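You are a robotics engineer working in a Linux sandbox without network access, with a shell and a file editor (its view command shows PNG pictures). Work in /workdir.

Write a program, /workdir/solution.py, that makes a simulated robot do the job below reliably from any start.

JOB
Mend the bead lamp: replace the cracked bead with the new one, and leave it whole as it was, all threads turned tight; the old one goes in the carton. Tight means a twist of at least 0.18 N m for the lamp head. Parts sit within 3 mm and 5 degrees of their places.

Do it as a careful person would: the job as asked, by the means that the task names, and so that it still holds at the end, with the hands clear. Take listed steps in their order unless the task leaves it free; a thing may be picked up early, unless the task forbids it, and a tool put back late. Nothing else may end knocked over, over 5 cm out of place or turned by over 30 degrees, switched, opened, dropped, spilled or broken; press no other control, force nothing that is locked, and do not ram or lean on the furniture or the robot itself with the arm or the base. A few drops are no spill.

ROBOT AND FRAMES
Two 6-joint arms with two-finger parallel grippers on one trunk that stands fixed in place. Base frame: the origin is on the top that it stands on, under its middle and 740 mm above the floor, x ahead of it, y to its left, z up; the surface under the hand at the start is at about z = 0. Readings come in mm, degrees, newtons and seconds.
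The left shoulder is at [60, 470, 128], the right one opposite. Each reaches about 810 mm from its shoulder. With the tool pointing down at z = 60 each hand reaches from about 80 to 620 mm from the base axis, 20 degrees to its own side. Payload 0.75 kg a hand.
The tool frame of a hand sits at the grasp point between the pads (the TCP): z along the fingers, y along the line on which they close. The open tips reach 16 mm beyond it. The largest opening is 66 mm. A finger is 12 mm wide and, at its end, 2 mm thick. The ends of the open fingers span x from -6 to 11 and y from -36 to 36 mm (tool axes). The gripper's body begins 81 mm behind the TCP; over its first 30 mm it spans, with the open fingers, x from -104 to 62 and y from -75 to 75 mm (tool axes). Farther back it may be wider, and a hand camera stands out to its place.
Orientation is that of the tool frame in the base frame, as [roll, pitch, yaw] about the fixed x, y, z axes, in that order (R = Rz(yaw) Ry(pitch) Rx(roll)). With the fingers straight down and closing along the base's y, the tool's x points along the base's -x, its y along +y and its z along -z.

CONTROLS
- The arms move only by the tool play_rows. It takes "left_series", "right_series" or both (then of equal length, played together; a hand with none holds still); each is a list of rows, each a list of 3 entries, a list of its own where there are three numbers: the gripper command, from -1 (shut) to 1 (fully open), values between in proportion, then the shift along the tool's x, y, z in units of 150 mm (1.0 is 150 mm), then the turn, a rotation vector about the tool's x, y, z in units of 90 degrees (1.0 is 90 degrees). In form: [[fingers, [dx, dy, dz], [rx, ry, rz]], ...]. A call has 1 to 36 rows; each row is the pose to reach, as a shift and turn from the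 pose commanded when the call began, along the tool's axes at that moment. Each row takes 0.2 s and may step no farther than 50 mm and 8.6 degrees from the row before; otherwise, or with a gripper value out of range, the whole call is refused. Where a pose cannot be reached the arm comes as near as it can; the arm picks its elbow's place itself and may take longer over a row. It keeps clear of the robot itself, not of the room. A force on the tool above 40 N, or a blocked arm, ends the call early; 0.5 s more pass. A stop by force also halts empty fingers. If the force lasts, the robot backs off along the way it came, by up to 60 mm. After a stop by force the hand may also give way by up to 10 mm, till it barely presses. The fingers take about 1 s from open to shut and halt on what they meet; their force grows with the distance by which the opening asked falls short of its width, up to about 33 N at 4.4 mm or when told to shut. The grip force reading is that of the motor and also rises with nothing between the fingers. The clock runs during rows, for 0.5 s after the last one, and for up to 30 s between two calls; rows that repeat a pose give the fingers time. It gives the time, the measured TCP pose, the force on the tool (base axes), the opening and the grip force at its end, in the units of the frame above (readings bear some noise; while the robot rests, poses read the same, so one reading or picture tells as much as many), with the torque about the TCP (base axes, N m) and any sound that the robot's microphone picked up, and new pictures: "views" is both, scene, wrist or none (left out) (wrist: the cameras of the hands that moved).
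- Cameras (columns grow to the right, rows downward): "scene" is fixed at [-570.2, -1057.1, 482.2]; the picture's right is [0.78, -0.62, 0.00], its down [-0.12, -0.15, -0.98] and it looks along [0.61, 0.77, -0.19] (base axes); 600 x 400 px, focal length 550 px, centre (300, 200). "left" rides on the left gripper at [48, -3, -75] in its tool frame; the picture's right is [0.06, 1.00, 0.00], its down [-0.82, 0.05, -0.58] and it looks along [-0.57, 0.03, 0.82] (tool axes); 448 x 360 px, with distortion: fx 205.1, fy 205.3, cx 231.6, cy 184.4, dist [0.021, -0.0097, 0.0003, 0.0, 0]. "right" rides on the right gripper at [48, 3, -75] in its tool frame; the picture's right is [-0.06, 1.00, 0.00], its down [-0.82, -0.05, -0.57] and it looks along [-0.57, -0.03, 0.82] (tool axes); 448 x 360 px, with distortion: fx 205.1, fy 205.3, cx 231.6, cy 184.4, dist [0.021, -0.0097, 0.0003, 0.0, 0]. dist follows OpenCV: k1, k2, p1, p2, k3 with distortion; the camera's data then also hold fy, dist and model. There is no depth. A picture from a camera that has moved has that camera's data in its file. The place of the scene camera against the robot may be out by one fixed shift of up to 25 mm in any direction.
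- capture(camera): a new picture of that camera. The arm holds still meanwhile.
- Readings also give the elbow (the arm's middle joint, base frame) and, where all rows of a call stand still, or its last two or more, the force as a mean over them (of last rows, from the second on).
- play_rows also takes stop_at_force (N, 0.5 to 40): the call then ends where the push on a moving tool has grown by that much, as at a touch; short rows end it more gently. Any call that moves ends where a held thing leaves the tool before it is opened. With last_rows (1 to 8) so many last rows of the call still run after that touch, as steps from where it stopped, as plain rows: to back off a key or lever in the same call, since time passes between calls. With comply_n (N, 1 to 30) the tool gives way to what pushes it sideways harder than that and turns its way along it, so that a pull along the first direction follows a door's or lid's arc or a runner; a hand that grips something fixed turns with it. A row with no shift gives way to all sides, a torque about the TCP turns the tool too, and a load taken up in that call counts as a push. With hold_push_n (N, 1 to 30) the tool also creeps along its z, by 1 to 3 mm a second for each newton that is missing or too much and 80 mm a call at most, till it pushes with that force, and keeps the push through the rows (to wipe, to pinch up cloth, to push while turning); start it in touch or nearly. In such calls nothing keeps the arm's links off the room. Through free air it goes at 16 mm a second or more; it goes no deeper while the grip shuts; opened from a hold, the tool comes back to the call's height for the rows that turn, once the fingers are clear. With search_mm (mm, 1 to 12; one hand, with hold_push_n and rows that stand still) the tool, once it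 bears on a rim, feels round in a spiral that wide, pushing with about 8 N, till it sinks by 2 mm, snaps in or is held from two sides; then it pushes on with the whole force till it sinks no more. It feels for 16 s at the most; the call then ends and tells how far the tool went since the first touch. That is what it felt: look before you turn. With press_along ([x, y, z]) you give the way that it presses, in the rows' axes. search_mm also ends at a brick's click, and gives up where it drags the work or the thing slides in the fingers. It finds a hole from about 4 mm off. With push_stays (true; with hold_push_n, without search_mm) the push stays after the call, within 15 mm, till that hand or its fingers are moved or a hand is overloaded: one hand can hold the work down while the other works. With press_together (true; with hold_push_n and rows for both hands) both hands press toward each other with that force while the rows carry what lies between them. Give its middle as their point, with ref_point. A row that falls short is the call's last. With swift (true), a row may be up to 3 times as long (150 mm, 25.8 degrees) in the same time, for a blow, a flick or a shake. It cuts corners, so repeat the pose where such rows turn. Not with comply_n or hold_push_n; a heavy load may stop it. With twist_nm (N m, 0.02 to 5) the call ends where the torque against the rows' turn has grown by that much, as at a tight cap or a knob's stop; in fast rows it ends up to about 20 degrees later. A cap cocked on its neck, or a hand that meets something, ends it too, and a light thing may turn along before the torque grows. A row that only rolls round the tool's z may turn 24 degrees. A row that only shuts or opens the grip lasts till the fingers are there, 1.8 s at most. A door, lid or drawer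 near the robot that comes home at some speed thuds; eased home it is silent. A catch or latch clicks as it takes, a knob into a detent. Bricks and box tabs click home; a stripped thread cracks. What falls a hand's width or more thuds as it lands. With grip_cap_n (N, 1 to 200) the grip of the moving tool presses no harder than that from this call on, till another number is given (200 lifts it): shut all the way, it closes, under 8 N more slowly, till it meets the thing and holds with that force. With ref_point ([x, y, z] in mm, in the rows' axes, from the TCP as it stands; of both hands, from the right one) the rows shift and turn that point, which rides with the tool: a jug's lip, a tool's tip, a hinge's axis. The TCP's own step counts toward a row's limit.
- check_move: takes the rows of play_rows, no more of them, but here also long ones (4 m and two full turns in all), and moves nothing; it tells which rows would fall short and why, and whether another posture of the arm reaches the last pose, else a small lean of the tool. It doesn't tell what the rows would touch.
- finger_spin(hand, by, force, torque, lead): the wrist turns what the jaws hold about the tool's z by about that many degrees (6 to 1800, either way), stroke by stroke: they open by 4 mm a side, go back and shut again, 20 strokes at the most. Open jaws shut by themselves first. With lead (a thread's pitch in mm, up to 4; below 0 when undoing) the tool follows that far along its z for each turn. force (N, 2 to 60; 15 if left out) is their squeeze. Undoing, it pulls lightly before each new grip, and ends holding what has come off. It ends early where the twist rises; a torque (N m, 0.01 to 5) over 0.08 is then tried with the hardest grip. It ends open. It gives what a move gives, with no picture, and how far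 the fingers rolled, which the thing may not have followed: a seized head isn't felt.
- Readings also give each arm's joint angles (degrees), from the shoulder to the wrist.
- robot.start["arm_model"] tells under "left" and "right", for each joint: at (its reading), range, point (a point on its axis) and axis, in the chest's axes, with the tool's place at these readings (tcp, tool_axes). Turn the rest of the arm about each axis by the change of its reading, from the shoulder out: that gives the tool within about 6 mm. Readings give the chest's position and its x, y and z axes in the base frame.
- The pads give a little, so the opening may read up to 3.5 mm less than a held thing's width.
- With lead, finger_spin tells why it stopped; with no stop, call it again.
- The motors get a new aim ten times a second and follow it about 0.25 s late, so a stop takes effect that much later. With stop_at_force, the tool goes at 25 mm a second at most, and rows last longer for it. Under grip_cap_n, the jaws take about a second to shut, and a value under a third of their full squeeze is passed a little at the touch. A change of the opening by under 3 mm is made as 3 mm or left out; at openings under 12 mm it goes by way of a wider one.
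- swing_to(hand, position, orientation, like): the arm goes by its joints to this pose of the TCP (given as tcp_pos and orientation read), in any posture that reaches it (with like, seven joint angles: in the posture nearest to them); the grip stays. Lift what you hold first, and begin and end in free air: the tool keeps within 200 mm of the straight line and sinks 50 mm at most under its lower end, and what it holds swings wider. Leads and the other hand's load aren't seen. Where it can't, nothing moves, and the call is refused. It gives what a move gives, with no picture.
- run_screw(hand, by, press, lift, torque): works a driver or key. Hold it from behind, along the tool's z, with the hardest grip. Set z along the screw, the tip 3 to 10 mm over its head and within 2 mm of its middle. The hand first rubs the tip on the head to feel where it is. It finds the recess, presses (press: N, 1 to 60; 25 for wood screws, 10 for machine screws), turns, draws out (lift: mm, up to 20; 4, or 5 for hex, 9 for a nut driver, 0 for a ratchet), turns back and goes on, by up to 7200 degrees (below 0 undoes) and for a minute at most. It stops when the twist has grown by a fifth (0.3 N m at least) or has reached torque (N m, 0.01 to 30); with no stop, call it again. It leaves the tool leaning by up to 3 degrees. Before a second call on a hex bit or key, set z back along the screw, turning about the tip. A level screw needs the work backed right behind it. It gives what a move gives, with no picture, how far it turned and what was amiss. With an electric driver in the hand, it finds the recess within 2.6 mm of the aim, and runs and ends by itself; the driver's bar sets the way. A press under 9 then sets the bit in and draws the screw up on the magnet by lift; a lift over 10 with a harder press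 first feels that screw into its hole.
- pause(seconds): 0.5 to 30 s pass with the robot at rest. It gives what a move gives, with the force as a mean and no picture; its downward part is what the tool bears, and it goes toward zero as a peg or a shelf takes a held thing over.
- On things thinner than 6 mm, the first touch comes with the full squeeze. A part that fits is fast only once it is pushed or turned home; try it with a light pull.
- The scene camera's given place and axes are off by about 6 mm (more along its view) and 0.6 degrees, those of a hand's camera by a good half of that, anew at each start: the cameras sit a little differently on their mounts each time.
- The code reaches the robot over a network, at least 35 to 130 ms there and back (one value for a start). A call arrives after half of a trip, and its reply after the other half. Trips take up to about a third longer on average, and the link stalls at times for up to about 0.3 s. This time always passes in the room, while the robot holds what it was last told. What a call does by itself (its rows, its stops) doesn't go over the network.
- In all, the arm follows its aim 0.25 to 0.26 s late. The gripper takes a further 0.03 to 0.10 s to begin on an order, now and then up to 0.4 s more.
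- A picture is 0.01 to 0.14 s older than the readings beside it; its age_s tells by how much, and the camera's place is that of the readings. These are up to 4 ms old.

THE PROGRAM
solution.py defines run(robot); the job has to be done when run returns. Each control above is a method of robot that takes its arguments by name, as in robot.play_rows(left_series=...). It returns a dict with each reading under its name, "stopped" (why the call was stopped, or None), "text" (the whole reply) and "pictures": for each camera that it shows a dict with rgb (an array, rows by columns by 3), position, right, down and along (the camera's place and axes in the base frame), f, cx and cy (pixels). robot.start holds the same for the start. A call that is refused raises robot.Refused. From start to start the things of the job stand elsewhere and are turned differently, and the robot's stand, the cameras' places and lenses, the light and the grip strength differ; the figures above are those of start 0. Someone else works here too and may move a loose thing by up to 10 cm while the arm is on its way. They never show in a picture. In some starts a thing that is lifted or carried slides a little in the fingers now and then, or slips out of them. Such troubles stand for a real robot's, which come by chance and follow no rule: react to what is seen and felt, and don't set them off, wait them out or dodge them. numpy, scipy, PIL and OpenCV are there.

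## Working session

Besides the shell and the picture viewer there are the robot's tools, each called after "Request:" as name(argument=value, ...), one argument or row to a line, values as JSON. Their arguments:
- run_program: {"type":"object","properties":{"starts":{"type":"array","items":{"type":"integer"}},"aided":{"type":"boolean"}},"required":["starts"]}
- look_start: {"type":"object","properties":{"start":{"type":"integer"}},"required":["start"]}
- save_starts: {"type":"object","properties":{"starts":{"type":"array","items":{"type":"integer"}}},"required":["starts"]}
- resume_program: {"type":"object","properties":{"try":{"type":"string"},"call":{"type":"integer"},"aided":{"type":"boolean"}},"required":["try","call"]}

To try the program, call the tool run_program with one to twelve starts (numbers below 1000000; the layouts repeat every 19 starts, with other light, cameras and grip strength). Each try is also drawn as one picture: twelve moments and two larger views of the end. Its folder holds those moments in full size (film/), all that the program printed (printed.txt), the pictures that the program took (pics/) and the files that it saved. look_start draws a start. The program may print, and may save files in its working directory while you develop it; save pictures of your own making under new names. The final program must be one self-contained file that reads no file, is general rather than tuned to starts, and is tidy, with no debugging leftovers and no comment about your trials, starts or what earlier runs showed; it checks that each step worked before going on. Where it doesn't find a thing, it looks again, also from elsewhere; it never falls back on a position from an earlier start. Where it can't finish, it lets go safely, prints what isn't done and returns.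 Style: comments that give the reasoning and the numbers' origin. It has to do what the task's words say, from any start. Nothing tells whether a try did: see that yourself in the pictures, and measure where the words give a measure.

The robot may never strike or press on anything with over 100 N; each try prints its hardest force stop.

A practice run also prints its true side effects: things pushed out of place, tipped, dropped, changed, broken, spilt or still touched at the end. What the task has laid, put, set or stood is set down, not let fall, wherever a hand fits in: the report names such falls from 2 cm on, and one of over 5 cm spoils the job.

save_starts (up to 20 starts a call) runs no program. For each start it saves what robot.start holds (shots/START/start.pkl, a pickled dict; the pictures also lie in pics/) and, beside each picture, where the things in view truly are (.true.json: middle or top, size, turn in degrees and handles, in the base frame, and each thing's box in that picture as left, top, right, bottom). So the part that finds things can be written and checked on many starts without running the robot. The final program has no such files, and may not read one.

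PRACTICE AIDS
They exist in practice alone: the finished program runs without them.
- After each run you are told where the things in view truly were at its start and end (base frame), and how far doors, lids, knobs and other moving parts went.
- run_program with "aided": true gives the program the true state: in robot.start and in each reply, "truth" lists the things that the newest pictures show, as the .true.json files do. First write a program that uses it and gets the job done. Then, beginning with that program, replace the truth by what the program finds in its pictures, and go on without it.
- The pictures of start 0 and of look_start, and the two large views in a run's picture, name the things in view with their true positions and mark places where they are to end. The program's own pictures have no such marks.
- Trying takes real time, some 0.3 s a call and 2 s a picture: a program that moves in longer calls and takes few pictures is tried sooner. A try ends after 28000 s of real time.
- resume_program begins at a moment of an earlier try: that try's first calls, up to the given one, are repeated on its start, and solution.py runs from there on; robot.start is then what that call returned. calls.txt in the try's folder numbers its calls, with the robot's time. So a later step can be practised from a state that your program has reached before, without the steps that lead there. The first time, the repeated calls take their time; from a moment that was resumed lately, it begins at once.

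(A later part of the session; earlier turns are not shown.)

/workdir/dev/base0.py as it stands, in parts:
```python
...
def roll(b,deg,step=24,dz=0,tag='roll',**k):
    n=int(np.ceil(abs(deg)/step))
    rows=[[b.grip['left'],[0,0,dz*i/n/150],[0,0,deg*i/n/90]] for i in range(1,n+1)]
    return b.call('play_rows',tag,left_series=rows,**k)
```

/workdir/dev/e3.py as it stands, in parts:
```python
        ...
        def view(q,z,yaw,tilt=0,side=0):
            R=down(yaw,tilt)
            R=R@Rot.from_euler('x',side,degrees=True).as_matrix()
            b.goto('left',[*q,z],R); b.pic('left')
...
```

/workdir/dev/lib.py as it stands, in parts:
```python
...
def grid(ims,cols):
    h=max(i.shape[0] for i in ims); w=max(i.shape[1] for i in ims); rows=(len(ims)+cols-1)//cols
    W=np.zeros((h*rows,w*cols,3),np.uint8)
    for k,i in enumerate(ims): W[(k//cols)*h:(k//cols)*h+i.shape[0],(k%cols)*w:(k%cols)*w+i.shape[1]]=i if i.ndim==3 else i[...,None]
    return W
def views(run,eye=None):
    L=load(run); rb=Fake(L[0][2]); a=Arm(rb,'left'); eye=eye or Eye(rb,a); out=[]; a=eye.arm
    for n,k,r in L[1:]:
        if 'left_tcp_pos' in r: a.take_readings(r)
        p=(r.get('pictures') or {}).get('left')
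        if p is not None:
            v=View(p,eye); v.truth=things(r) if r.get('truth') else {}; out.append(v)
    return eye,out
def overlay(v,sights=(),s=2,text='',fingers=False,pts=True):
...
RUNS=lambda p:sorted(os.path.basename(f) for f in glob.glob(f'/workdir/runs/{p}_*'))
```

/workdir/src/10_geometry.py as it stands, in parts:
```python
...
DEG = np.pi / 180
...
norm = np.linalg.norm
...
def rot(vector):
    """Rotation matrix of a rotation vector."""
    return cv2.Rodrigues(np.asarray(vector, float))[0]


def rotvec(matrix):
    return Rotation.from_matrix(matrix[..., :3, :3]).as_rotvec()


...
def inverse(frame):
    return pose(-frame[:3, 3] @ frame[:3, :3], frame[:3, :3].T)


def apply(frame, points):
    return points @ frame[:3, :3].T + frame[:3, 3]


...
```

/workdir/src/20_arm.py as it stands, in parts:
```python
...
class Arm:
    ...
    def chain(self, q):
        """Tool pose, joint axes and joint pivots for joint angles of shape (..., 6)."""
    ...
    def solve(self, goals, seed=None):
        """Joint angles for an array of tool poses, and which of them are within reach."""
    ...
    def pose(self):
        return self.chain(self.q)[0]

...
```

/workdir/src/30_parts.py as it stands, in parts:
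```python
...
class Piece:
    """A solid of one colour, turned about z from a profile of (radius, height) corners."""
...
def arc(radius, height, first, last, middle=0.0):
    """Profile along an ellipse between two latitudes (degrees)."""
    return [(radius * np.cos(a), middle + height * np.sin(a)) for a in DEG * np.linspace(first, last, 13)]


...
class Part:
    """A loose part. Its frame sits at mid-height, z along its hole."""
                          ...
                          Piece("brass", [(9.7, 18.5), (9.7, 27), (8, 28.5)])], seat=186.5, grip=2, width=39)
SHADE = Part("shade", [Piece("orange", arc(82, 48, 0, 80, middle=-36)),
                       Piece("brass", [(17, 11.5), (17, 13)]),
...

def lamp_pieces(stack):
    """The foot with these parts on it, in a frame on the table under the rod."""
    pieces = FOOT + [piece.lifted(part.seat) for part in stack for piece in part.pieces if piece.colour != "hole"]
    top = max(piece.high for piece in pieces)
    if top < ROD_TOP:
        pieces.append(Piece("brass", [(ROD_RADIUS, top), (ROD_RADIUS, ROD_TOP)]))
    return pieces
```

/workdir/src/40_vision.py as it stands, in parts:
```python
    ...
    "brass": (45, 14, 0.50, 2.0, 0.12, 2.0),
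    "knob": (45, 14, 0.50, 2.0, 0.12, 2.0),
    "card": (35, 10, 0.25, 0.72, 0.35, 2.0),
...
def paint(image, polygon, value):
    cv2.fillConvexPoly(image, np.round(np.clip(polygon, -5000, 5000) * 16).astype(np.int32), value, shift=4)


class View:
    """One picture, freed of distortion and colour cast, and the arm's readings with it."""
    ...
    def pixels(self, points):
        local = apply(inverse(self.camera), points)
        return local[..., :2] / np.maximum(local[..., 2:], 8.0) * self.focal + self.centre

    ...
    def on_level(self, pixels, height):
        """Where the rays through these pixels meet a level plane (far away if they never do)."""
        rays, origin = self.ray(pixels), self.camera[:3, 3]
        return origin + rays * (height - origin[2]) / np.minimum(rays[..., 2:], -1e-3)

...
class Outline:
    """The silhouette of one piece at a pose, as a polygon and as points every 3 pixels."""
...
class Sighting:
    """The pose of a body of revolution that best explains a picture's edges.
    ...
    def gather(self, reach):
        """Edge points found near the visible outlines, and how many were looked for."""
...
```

View /workdir/viz/m.png

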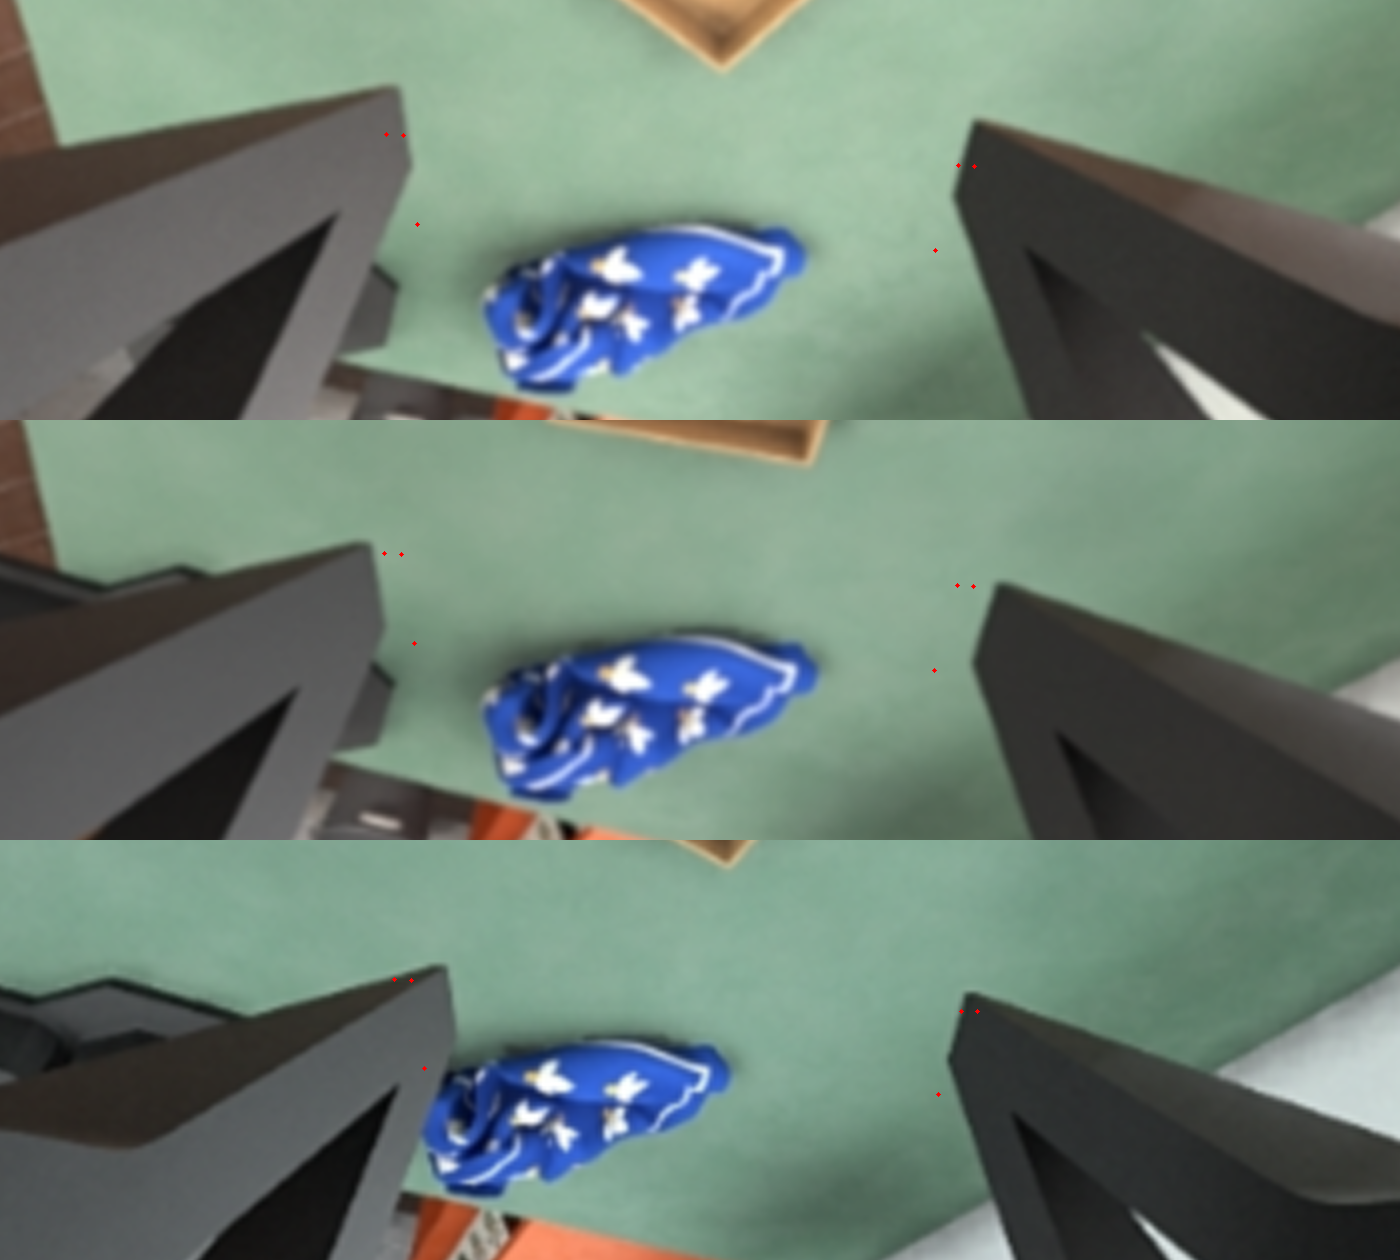

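```bash
cd /workdir; cat > src/50_eye.py <<'E'

class Wedge:
    """The last 30 mm of one open finger, in tool axes; the tip's sizes are the robot's data."""

    colour, low, high = "finger", -14.0, 16.0
    SHAPE = [6.0, 14.5, 14.5, 10.0, 0.0]

    def __init__(self, side, width):
        tip, front, back, thick, gap = self.SHAPE
        corners = np.array([(tip, 0, 16), (tip, 2, 16), (-tip, 0, 16), (front, thick, -14), (-back, gap, -14)])
        self.points = (corners + [0, width / 2, 0]) * [1, side, 1]


def blob_guesses(view, pieces, height, axes=np.eye(3)):
    """Poses at this height that would explain the patches of a body's main colour."""
    main = max(pieces, key=lambda piece: piece.radius * (piece.colour != "stone"))
    middle = np.array([0, 0, (main.low + main.high) / 2])
    mask = ((view.colour(main.colour) > 0.5) & (view.fingers == 0)).astype(np.uint8)
    _, _, boxes, centroids = cv2.connectedComponentsWithStats(cv2.morphologyEx(mask, cv2.MORPH_OPEN, np.ones((3, 3))))
    for area, centroid in sorted(zip(boxes[1:, 4], centroids[1:].tolist()), reverse=True)[:8]:
        aim = np.array(centroid)
        for _ in range(3):
            # The patch may be cut by the picture's border or a finger, so compare like with like.
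            guess = pose(view.on_level(aim, height + (axes @ middle)[2]) - axes @ middle, axes)
            drawn = np.zeros(view.shape, np.uint8)
            paint(drawn, Outline(view, main, guess).polygon, 1)
            moments = cv2.moments(drawn * (view.fingers == 0), True)
            if moments["m00"] < 100:
                break
            aim += centroid - np.array([moments["m10"], moments["m01"]]) / moments["m00"]
        else:
            if 0.45 < area / moments["m00"] < 1.8:
                yield guess


class Eye:
    """The hand camera. It calibrates itself and the arm from the things it sees.

    The readings come from the motors and miss the true pose by up to 6 degrees. Constant joint
    offsets and a shift of the camera on its mount explain that to about a millimetre. Every
    sighting of an upright thing on the table, or of the fingertips, tells about them.
    """

    # Spread of the unknowns, from the robot's data: joints, the mount's shift and its turn.
    DOUBT = np.r_[DEG * np.array([0.5, 2, 2, 3, 3, 3]), 4, 4, 10, DEG * np.array([0.4, 0.4, 0.4])]
    JOINT_SCATTER = 0.15 * DEG  # what constant offsets leave unexplained, at each joint

    def __init__(self, robot, arm):
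        self.robot, self.arm = robot, arm
        picture = robot.start["pictures"][arm.side]
        axes = np.transpose([picture["right"], picture["down"], picture["along"]])
        self.stated_mount = inverse(arm.pose) @ pose(picture["position"], rot(rotvec(axes)))
        self.mount = self.stated_mount
        self.balance = None
        self.records = []  # joint readings, pose seen from the camera, its covariance, stand
        self.stands = []  # places where a thing has stood untouched through some sightings
        self.errors = np.zeros(12)

    def gains(self, rgb):
        """White balance, from the first picture that shows enough of the green table."""
        if self.balance is None:
            hue, saturation, value = cv2.split(cv2.cvtColor(rgb, cv2.COLOR_RGB2HSV))
            table = (np.abs(hue - 130) < 50) & (saturation > 0.1) & (saturation < 0.4) & (value > 0.2) & (value < 0.95)
            if table.mean() < 0.1:
                return np.ones(3, np.float32)
            tint = np.median(rgb[table], axis=0)
            self.balance = TABLE_TINT * tint[1] / tint
        return self.balance

    def look(self):
        return View(self.robot.capture(camera=self.arm.side)["pictures"][self.arm.side], self)

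    def see_fingertips(self, view):
        """Measure where the camera sits against the fingers; tells whether they were made out."""
        view.fingers[:] = 0
        sighting = Sighting(view, [Wedge(side, view.width) for side in (1, -1)], view.tool, (5, 8, 0.3 * DEG))
        found = sighting.match > 0.5
        if found:
            self.learn(sighting, None)
        view.place()
        return found

    def new_stand(self, position):
        self.stands.append(np.array(position, float))
        return len(self.stands) - 1

    def learn(self, sighting, stand):
        """Add a sighting of an upright thing at a stand (None: the fingertips) and calibrate anew."""
        loose = np.diag(np.array([100, 100, 100, 0.5, 0.5]) ** -2.0)
        floor = np.diag(np.array([0.2, 0.2, 0.4, 0.1 * DEG, 0.1 * DEG]) ** 2)  # errors of the shapes
        self.records.append((sighting.view.read, inverse(sighting.view.camera) @ sighting.pose,
                             np.linalg.inv(sighting.information + loose) + floor, stand))
        self.calibrate()

    def misfits(self, unknowns):
        mount = self.stated_mount @ pose(unknowns[6:9], rot(unknowns[9:12]))
        tools = self.arm.chain(np.array([record[0] for record in self.records]) + unknowns[:6])[0]
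        rows = []
        for tool, (_, seen, _, stand) in zip(tools, self.records):
            body = tool if stand is None else pose([*unknowns[12 + 2 * stand:14 + 2 * stand], self.stands[stand][2]])
            error = inverse(tool @ mount @ seen) @ body
            rows.append([*error[:3, 3], -error[1, 2], error[0, 2]])
        return np.array(rows)

    def calibrate(self):
        unknowns = np.r_[self.errors, np.ravel([stand[:2] for stand in self.stands])]
        prior = np.r_[self.DOUBT ** -2, np.full(len(unknowns) - 12, 1e-6)]
        for round_ in range(5):
            misfits = self.misfits(unknowns)
            jacobians = np.stack([(self.misfits(unknowns + 1e-4 * step) - misfits) / 1e-4
                                  for step in np.eye(len(unknowns))], -1)
            normal, gradient = np.diag(prior), np.r_[prior[:12] * unknowns[:12], 0 * prior[12:]]
            self.chi = []
            for misfit, jacobian, record in zip(misfits, jacobians, self.records):
                joints = jacobian[:, :6] * self.JOINT_SCATTER
                weight = np.linalg.inv(record[2] + joints @ joints.T)
                self.chi.append(misfit @ weight @ misfit)
                if round_ > 1:  # a sighting that disagrees with the rest counts for less
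                    weight /= 1 + misfit @ weight @ misfit / 15
                normal = normal + jacobian.T @ weight @ jacobian
                gradient = gradient + jacobian.T @ weight @ misfit
            unknowns -= np.linalg.solve(normal, gradient)
        self.covariance = np.linalg.inv(normal)
        self.errors, self.arm.offsets = unknowns[:12], unknowns[:6]
        self.mount = self.stated_mount @ pose(unknowns[6:9], rot(unknowns[9:12]))
        for stand, place in zip(self.stands, unknowns[12:].reshape(-1, 2)):
            stand[:2] = place

E
cat > /tmp/v5.py <<'E'
exec(open('/workdir/dev/lib.py').read())
P=lamp_pieces([OLD_BEAD,DISC,SPINDLE,HEAD,SHADE]); keep={}
for run in RUNS('008'):
    eye,V=views(run); c=[*V[4].truth['lamp foot']['centre'][:2],0]; o=[]; st=None; SS=[]
    for i in (4,3,5,6,7,8,9,10):
        v=V[i]; v.place()
        if v.width<60: continue
        best=max((Sighting(v,P,g,(15,15,4*DEG)) for g in blob_guesses(v,P,0)),key=lambda s:s.match,default=None)
        if best is None or best.match<.6: o.append('--'); continue
        if st is None: st=eye.new_stand([*best.pose[:2,3],0])
        eye.learn(best,st); o.append('%.2f'%best.match); SS.append(best)
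    print(run,*o,'dq',eye.errors[:6]/DEG,'mount',eye.errors[6:9],eye.errors[9:]/DEG,'chi',np.round(eye.chi),eye.stands[0]-c)
    e=eye.errors.copy(); v=V[-3]; v.place(); v.fingers[:]=0
    S=Sighting(v,[Wedge(s,66) for s in (1,-1)],v.tool,(5,8,.3*DEG)); print('      tips',S.match.round(2),S.count,(inverse(v.tool)@S.pose)[:3,3],'sd',np.sqrt(np.diag(eye.covariance))[:9]/np.r_[[DEG]*6,1,1,1])
E
python3 /tmp/v5.py
```

```text
008_start0 0.83 0.77 0.92 0.95 0.79 0.74 0.85 1.00 dq [-0.    0.63 -1.22  1.92  0.57 -2.76] mount [-0.31  3.27  4.46] [ 0.6  -0.01  0.05] chi [ 2. 78.  1.  0. 12.  6. 10.  5.] [-1.81 -4.39  0.  ]
      tips 0.3 161 [ 1.73  1.66 -1.37] sd [0.5  0.33 0.61 0.12 0.44 0.6  0.69 1.37 1.64]
008_start1 0.88 0.92 0.93 0.88 0.91 0.82 0.89 1.00 dq [ 0.    0.37 -1.04  1.48  0.74  2.82] mount [-0.53 -3.67 13.44] [ 0.52  0.01 -0.05] chi [ 0.  2.  1.  2. 34. 35.  1.  5.] [-1.43 -2.4   0.  ]
      tips 0.28 195 [ 2.62 -0.18 -1.89] sd [0.5  0.32 0.69 0.11 0.52 0.6  0.65 1.68 2.15]
008_start2 0.91 0.94 0.91 -- 0.84 -- 0.89 dq [-0.    0.02  0.17  0.67  1.49 -1.46] mount [ 2.52 -0.11 -0.05] [ 0.36 -0.12 -0.08] chi [1. 2. 1. 8. 1.] [-4.85 -0.76  0.  ]
      tips 0.3 151 [ 1.21  1.12 -3.78] sd [0.5  0.32 0.59 0.16 0.54 0.61 1.02 2.   1.8 ]
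008_start26 0.87 0.81 0.92 0.94 0.82 0.74 0.88 1.00 dq [ 0.    0.6  -1.37  0.06  0.64  3.96] mount [ 1.87 -2.25  6.76] [ 0.31  0.05 -0.06] chi [ 1. 21.  1.  1.  1. 29.  3.  7.] [ 0.63 -1.91  0.  ]
      tips 0.27 161 [1.14 0.82 0.29] sd [0.5  0.31 0.64 0.11 0.47 0.59 0.68 1.52 1.87]
008_start28 0.92 0.92 0.94 0.93 0.82 0.89 0.93 0.94 dq [-0.    0.38 -1.22  3.17 -0.11 -0.66] mount [-1.48  0.8   0.42] [0.28 0.12 0.11] chi [ 2.  0.  4.  0. 34.  2.  1.  2.] [ 0.32 -6.99  0.  ]
      tips 0.33 154 [ 3.55  0.48 -3.31] sd [0.5  0.28 0.62 0.11 0.47 0.53 0.65 1.54 1.87]
008_start29 0.92 0.85 0.94 0.91 0.87 0.75 0.89 1.00 dq [-0.    0.58 -1.38  1.7   1.47 -2.88] mount [ 0.3  -0.92  5.37] [ 0.5  -0.02  0.05] chi [ 1. 18.  0.  1. 37. 20.  6.  6.] [-3.33 -3.75  0.  ]
      tips 0.27 154 [1.46 0.92 1.24] sd [0.5  0.33 0.66 0.12 0.5  0.6  0.7  1.58 1.98]
008_start3 0.93 0.96 0.95 0.97 0.82 0.97 0.95 0.99 dq [-0.    0.04 -0.66  1.26  0.81  0.83] mount [ 0.25  1.   -1.66] [ 0.21 -0.43 -0.33] chi [ 4.  1.  2.  1. 31.  1.  1.  1.] [-3.22 -2.37  0.  ]
      tips 0.34 146 [ 2.66  1.09 -2.2 ] sd [0.5  0.26 0.54 0.11 0.42 0.52 0.67 1.33 1.59]
008_start30 0.91 0.95 0.93 -- 0.79 0.93 0.94 0.66 dq [ 0.   -0.02 -0.97 -3.47 -0.04  2.14] mount [ 2.58 -1.07  1.72] [-0.1   0.27  0.12] chi [  2.   2.   2.  13.   1.   0. 154.] [8.38 5.49 0.  ]
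      tips 0.32 163 [ 3.35 -0.37 -4.06] sd [0.5  0.34 0.73 0.13 0.56 0.63 0.92 1.96 2.04]
008_start4 0.91 0.92 0.93 0.93 0.82 0.82 0.88 1.00 dq [ 0.    0.48 -1.56 -0.84 -1.16  0.89] mount [-2.52 -0.5  -2.13] [0.33 0.02 0.02] chi [ 1.  2.  0.  1.  9. 55.  1.  3.] [ 9.37 -0.44  0.  ]
      tips 0.38 144 [ 2.96  0.18 -1.61] sd [0.5  0.32 0.68 0.12 0.51 0.59 0.69 1.66 2.11]
008_start5 0.86 0.81 0.93 0.86 0.85 0.69 0.84 0.96 dq [-0.    0.37 -1.25 -1.36  0.41 -0.47] mount [-2.84 -3.76  0.2 ] [ 0.03 -0.2  -0.11] chi [ 3.  6.  0.  1. 55. 30.  5.  4.] [3.28 1.53 0.  ]
      tips 0.34 154 [ 3.11  0.07 -2.69] sd [0.5  0.33 0.68 0.13 0.52 0.61 0.71 1.64 2.14]
008_start6 0.90 0.96 0.94 -- 0.85 -- 0.94 dq [-0.   -0.18 -0.09  5.55 -0.18  1.57] mount [-1.05  2.93  0.19] [ 0.12  0.02 -0.01] chi [1. 1. 0. 1. 1.] [-9.61 -7.78  0.  ]
      tips 0.23 150 [ 2.99  1.45 -2.27] sd [0.5  0.36 0.73 0.15 0.62 0.65 0.99 2.11 2.08]
008_start8 0.90 0.97 0.96 0.90 0.86 -- 0.92 dq [-0.    0.32 -0.45 -2.19  0.25  1.15] mount [ 0.26  2.38 -1.93] [0.34 0.37 0.23] chi [ 1.  1.  1.  1. 41.  0.] [6.82 4.04 0.  ]
      tips 0.32 151 [ 3.45  0.17 -4.47] sd [0.5  0.34 0.64 0.14 0.56 0.61 0.8  1.89 1.99]
```

```bash
cd /workdir; cat > /tmp/v6.py <<'E'
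exec(open('/workdir/dev/lib.py').read())
P=lamp_pieces([OLD_BEAD,DISC,SPINDLE,HEAD,SHADE]); ims=[]
for run,ii in (('008_start4',(4,7,8,10)),('008_start2',(2,3,7,9))):
    eye,V=views(run)
    for i in ii:
        v=V[i]
        S=max((Sighting(v,P,g,(15,15,4*DEG)) for g in blob_guesses(v,P,0)),key=lambda s:s.match,default=None)
        if S is None: continue
        S.pieces=P[-3:]; c=v.pixels(apply(S.pose,np.array([0,0,222.])))*6; x,y=np.clip(c.astype(int)-220,0,None)
        if i in (2,3): continue
        ims+=[overlay(v,[],6)[y:y+440,x:x+440],overlay(v,[S],6)[y:y+440,x:x+440]]
cv2.imwrite('viz/m.png',grid(ims,4))
E
python3 /tmp/v6.py; python3 - <<'E'
import cv2,glob
f=sorted(glob.glob('/workdir/runs/003_start0/pics/01*_right.png'))
import numpy as np
cv2.imwrite('/workdir/viz/m2.png',np.hstack([cv2.resize(cv2.imread(x)[60:330,130:330][::-1,::-1],None,fx=3,fy=3,interpolation=cv2.INTER_CUBIC) for x in f]))
E
```

```text
(no output)
```

View /workdir/viz/m.png

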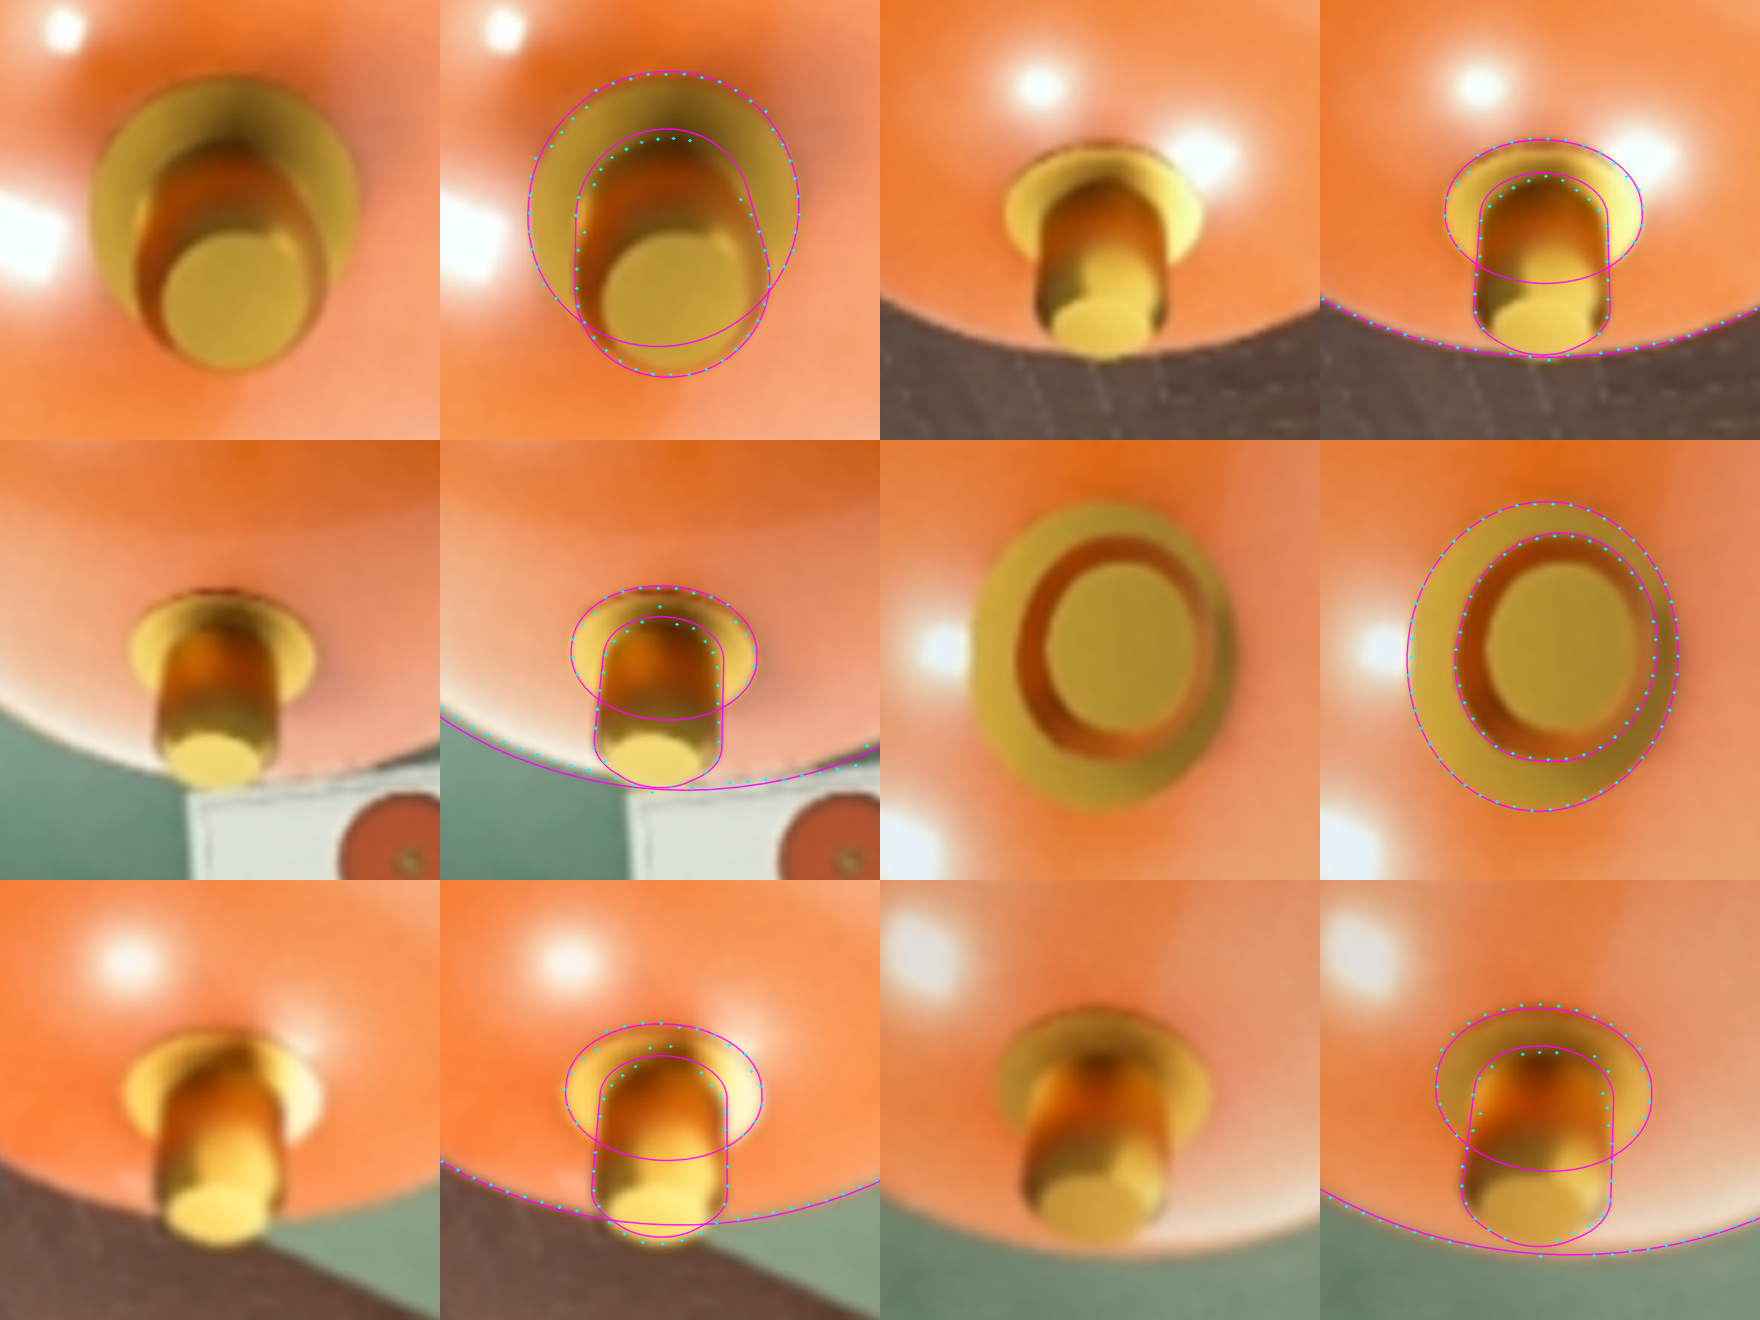

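View /workdir/viz/m2.png

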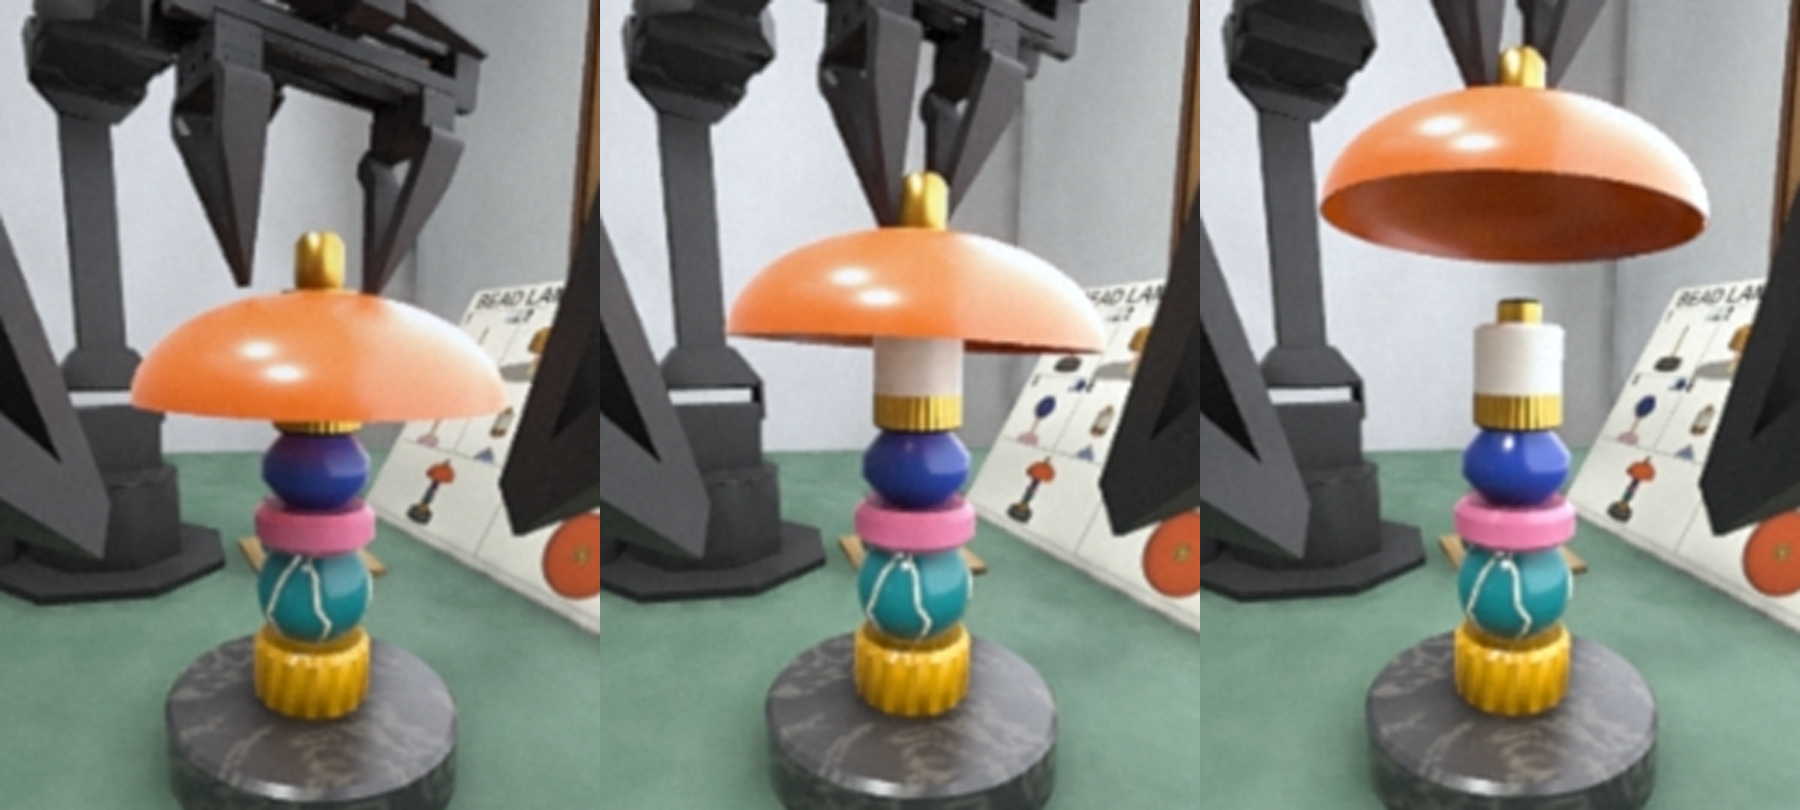

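```bash
cd /workdir; sed -i 's/    "knob": (45/    "cap": (45/' src/40_vision.py; cat >> dev/lib.py <<'E'
def polydist(poly,U):
    d=np.roll(poly,-1,0)-poly; n=d[:,::-1]*[1,-1]/(norm(d,axis=1)[:,None]+1e-9)
    return ((U[:,None]-poly[None])*n[None]).sum(2).max(1)
def shape_opt(build,x0,items,sig,rounds=4,doubt=(2,3,2*DEG),prior5=None):
    "items: list of [view, pose, key]; build(x,key,view)->pieces"
    x=np.array(x0,float); x0=x.copy(); sig=np.array(sig,float)
    for it in range(rounds):
        Hs=np.diag(sig**-2.); g=(x-x0)/sig**2; R=[];Ms=[]
        for item in items:
            v,T,key=item[:3]; P=build(x,key,v); S=Sighting(v,P,T,doubt if len(item)<4 else item[3]); Ms.append(S.match)
            if S.match<.25: continue
            item[1]=S.pose; pts,N,U,c=S.gather(3 if it==0 else 2); _,Jp=S.misfit(pts,N,U)
            D=lambda P:np.stack([polydist(Outline(v,p,S.pose).polygon,U) for p in P])
            D0=D(P); own=np.abs(D0).argmin(0); ii=np.arange(len(U)); r=D0[own,ii]
            Js=np.stack([(D(build(x+np.eye(len(x))[k]*.2,key,v))[own,ii]-r)/.2 for k in range(len(x))],1)
            w=1/(1+(r/(1 if it<2 else .5))**2)**2; J=np.c_[Js,-Jp]; H=J.T@(J*w[:,None]); b=J.T@(w*r); n=len(x)
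            H[n:,n:]+=np.diag(np.array(doubt if len(item)<4 else item[3])[[0,0,1,2,2]]**-2.)*(prior5 or .01)
            K=H[:n,n:]@np.linalg.inv(H[n:,n:]); Hs+=H[:n,:n]-K@H[n:,:n]; g+=b[:n]-K@b[n:]; R.append(r)
        x-=np.linalg.solve(Hs,g); R=np.concatenate(R); print(it,'med|r| %.3f'%np.median(np.abs(R)),'match %.3f'%np.mean(Ms),x)
    print('sd',np.sqrt(np.diag(np.linalg.inv(Hs))))
    return x
E
cat > /tmp/v7.py <<'E'
exec(open('/workdir/dev/lib.py').read())
def build(x,key,v):
    z0,B,ztop,fr,fz,kr,kz,cr,cz,fr0,fr1,fz1,R=x
    A=R/np.sqrt(1-((-36-z0)/B)**2); lat=np.degrees(np.arcsin((-36-z0)/B))
    sh=Part('s',[Piece('orange',arc(A,B,lat,76,z0)),Piece('brass',[(fr,fz-1.5),(fr,fz)]),Piece('brass',[(kr,fz),(kr,kz),(cr,cz)]),Piece('cap',[(cr,cz+.01)])],208,0,0)
    P=lamp_pieces([OLD_BEAD,DISC,SPINDLE,HEAD,sh]); P[0]=Piece('stone',[(fr0,0),(fr0,fz1),(fr1,30)]); return P
x0=[-38,50,0,17,13,11,33.5,8.5,36,70,67,27,82]; items=[]
for run in RUNS('008'):
    eye,V=views(run)
    for i in (2,3,4,5,7,8,9,10):
        v=V[i]; P=build(x0,0,v)
        S=max((Sighting(v,P,g,(15,15,4*DEG)) for g in blob_guesses(v,P,0)),key=lambda s:s.match,default=None)
        if S is not None and S.match>.6 and S.count>140: items.append([v,S.pose,0])
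print(len(items))
x=shape_opt(build,x0,items,[10,10,1,2,2,2,2,2,2,.01,2,2,.01],5)
E
time python3 /tmp/v7.py
```

```text
88
0 med|r| 0.182 match 0.897 [-36.46  46.59   0.    16.94  12.61  10.82  33.39   8.38  36.03  70.    67.12  26.87  82.  ]
1 med|r| 0.152 match 0.913 [-36.    45.33   0.    16.91  12.36  10.78  33.09   8.27  36.1   70.    66.94  26.92  82.  ]
2 med|r| 0.145 match 0.921 [-35.87  44.84   0.    16.89  12.27  10.77  32.94   8.19  36.13  70.    67.03  27.04  82.  ]
3 med|r| 0.142 match 0.924 [-35.81  44.47   0.    16.88  12.2   10.77  32.81   8.1   36.16  70.    67.05  27.12  82.  ]
4 med|r| 0.139 match 0.923 [-35.79  44.17   0.    16.88  12.13  10.76  32.72   8.03  36.2   70.    67.03  27.19  82.  ]
sd [0.18 0.34 1.   0.03 0.11 0.07 0.25 0.03 0.12 0.01 1.19 0.57 0.01]
real	1m7.998s
user	1m8.135s
sys	0m0.652s
```

```bash
cd /workdir; python3 - <<'E'
s=open('src/30_parts.py').read()
a=s.index('SHADE = Part'); b=s.index('def lamp_pieces')
s=s[:a]+'''SHADE = Part("shade", [Piece("orange", arc(82, 44, 0, 78, middle=-36)),
                       Piece("brass", [(16.9, 7.1), (16.9, 12)]),
                       Piece("brass", [(10.8, 12), (10.8, 32.7), (8, 36)]),
                       Piece("cap", [(8, 36.01)])], seat=208, grip=27, width=21)


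'''+s[b:]
open('src/30_parts.py','w').write(s)
E
cat > /tmp/v8.py <<'E'
exec(open('/workdir/dev/lib.py').read())
def build(x,key,v):
    Wedge.SHAPE=list(x); return [Wedge(s,66) for s in (1,-1)]
x0=[5.3,14.5,14.5,10,0]; items=[]
for run in RUNS('008'):
    eye,V=views(run)
    for i in (-3,3,9):
        v=V[i]; v.fingers[:]=0; S=Sighting(v,build(x0,0,v),v.tool,(5,8,.3*DEG)); 
        if S.match>.25: items.append([v,S.pose,0,(3,5,.05*DEG)])
print(len(items))
x=shape_opt(build,x0,items,[1,8,8,8,3],5,prior5=1)
ims=[]
for v,T,_,d in items[:18:6]:
    S=Sighting(v,build(x,0,v),T,(2,2,.3*DEG)); ims.append(overlay(v,[S],4)[110*4:255*4,20*4:440*4])
cv2.imwrite('viz/m.png',grid(ims,1))
E
time python3 /tmp/v8.py
```

```text
25
0 med|r| 0.942 match 0.276 [ 5.62 14.27 13.74  9.81  0.16]
1 med|r| 0.569 match 0.351 [ 5.97 14.17 13.1   9.77  0.43]
2 med|r| 0.361 match 0.443 [ 6.18 14.12 12.82  9.77  0.58]
3 med|r| 0.199 match 0.459 [ 6.21 13.9  12.8  10.04  0.67]
4 med|r| 0.156 match 0.475 [ 6.19 13.71 12.96 10.3   0.82]
sd [0.07 0.15 0.32 0.37 0.17]
real	0m5.528s
user	0m6.035s
sys	0m0.211s
```

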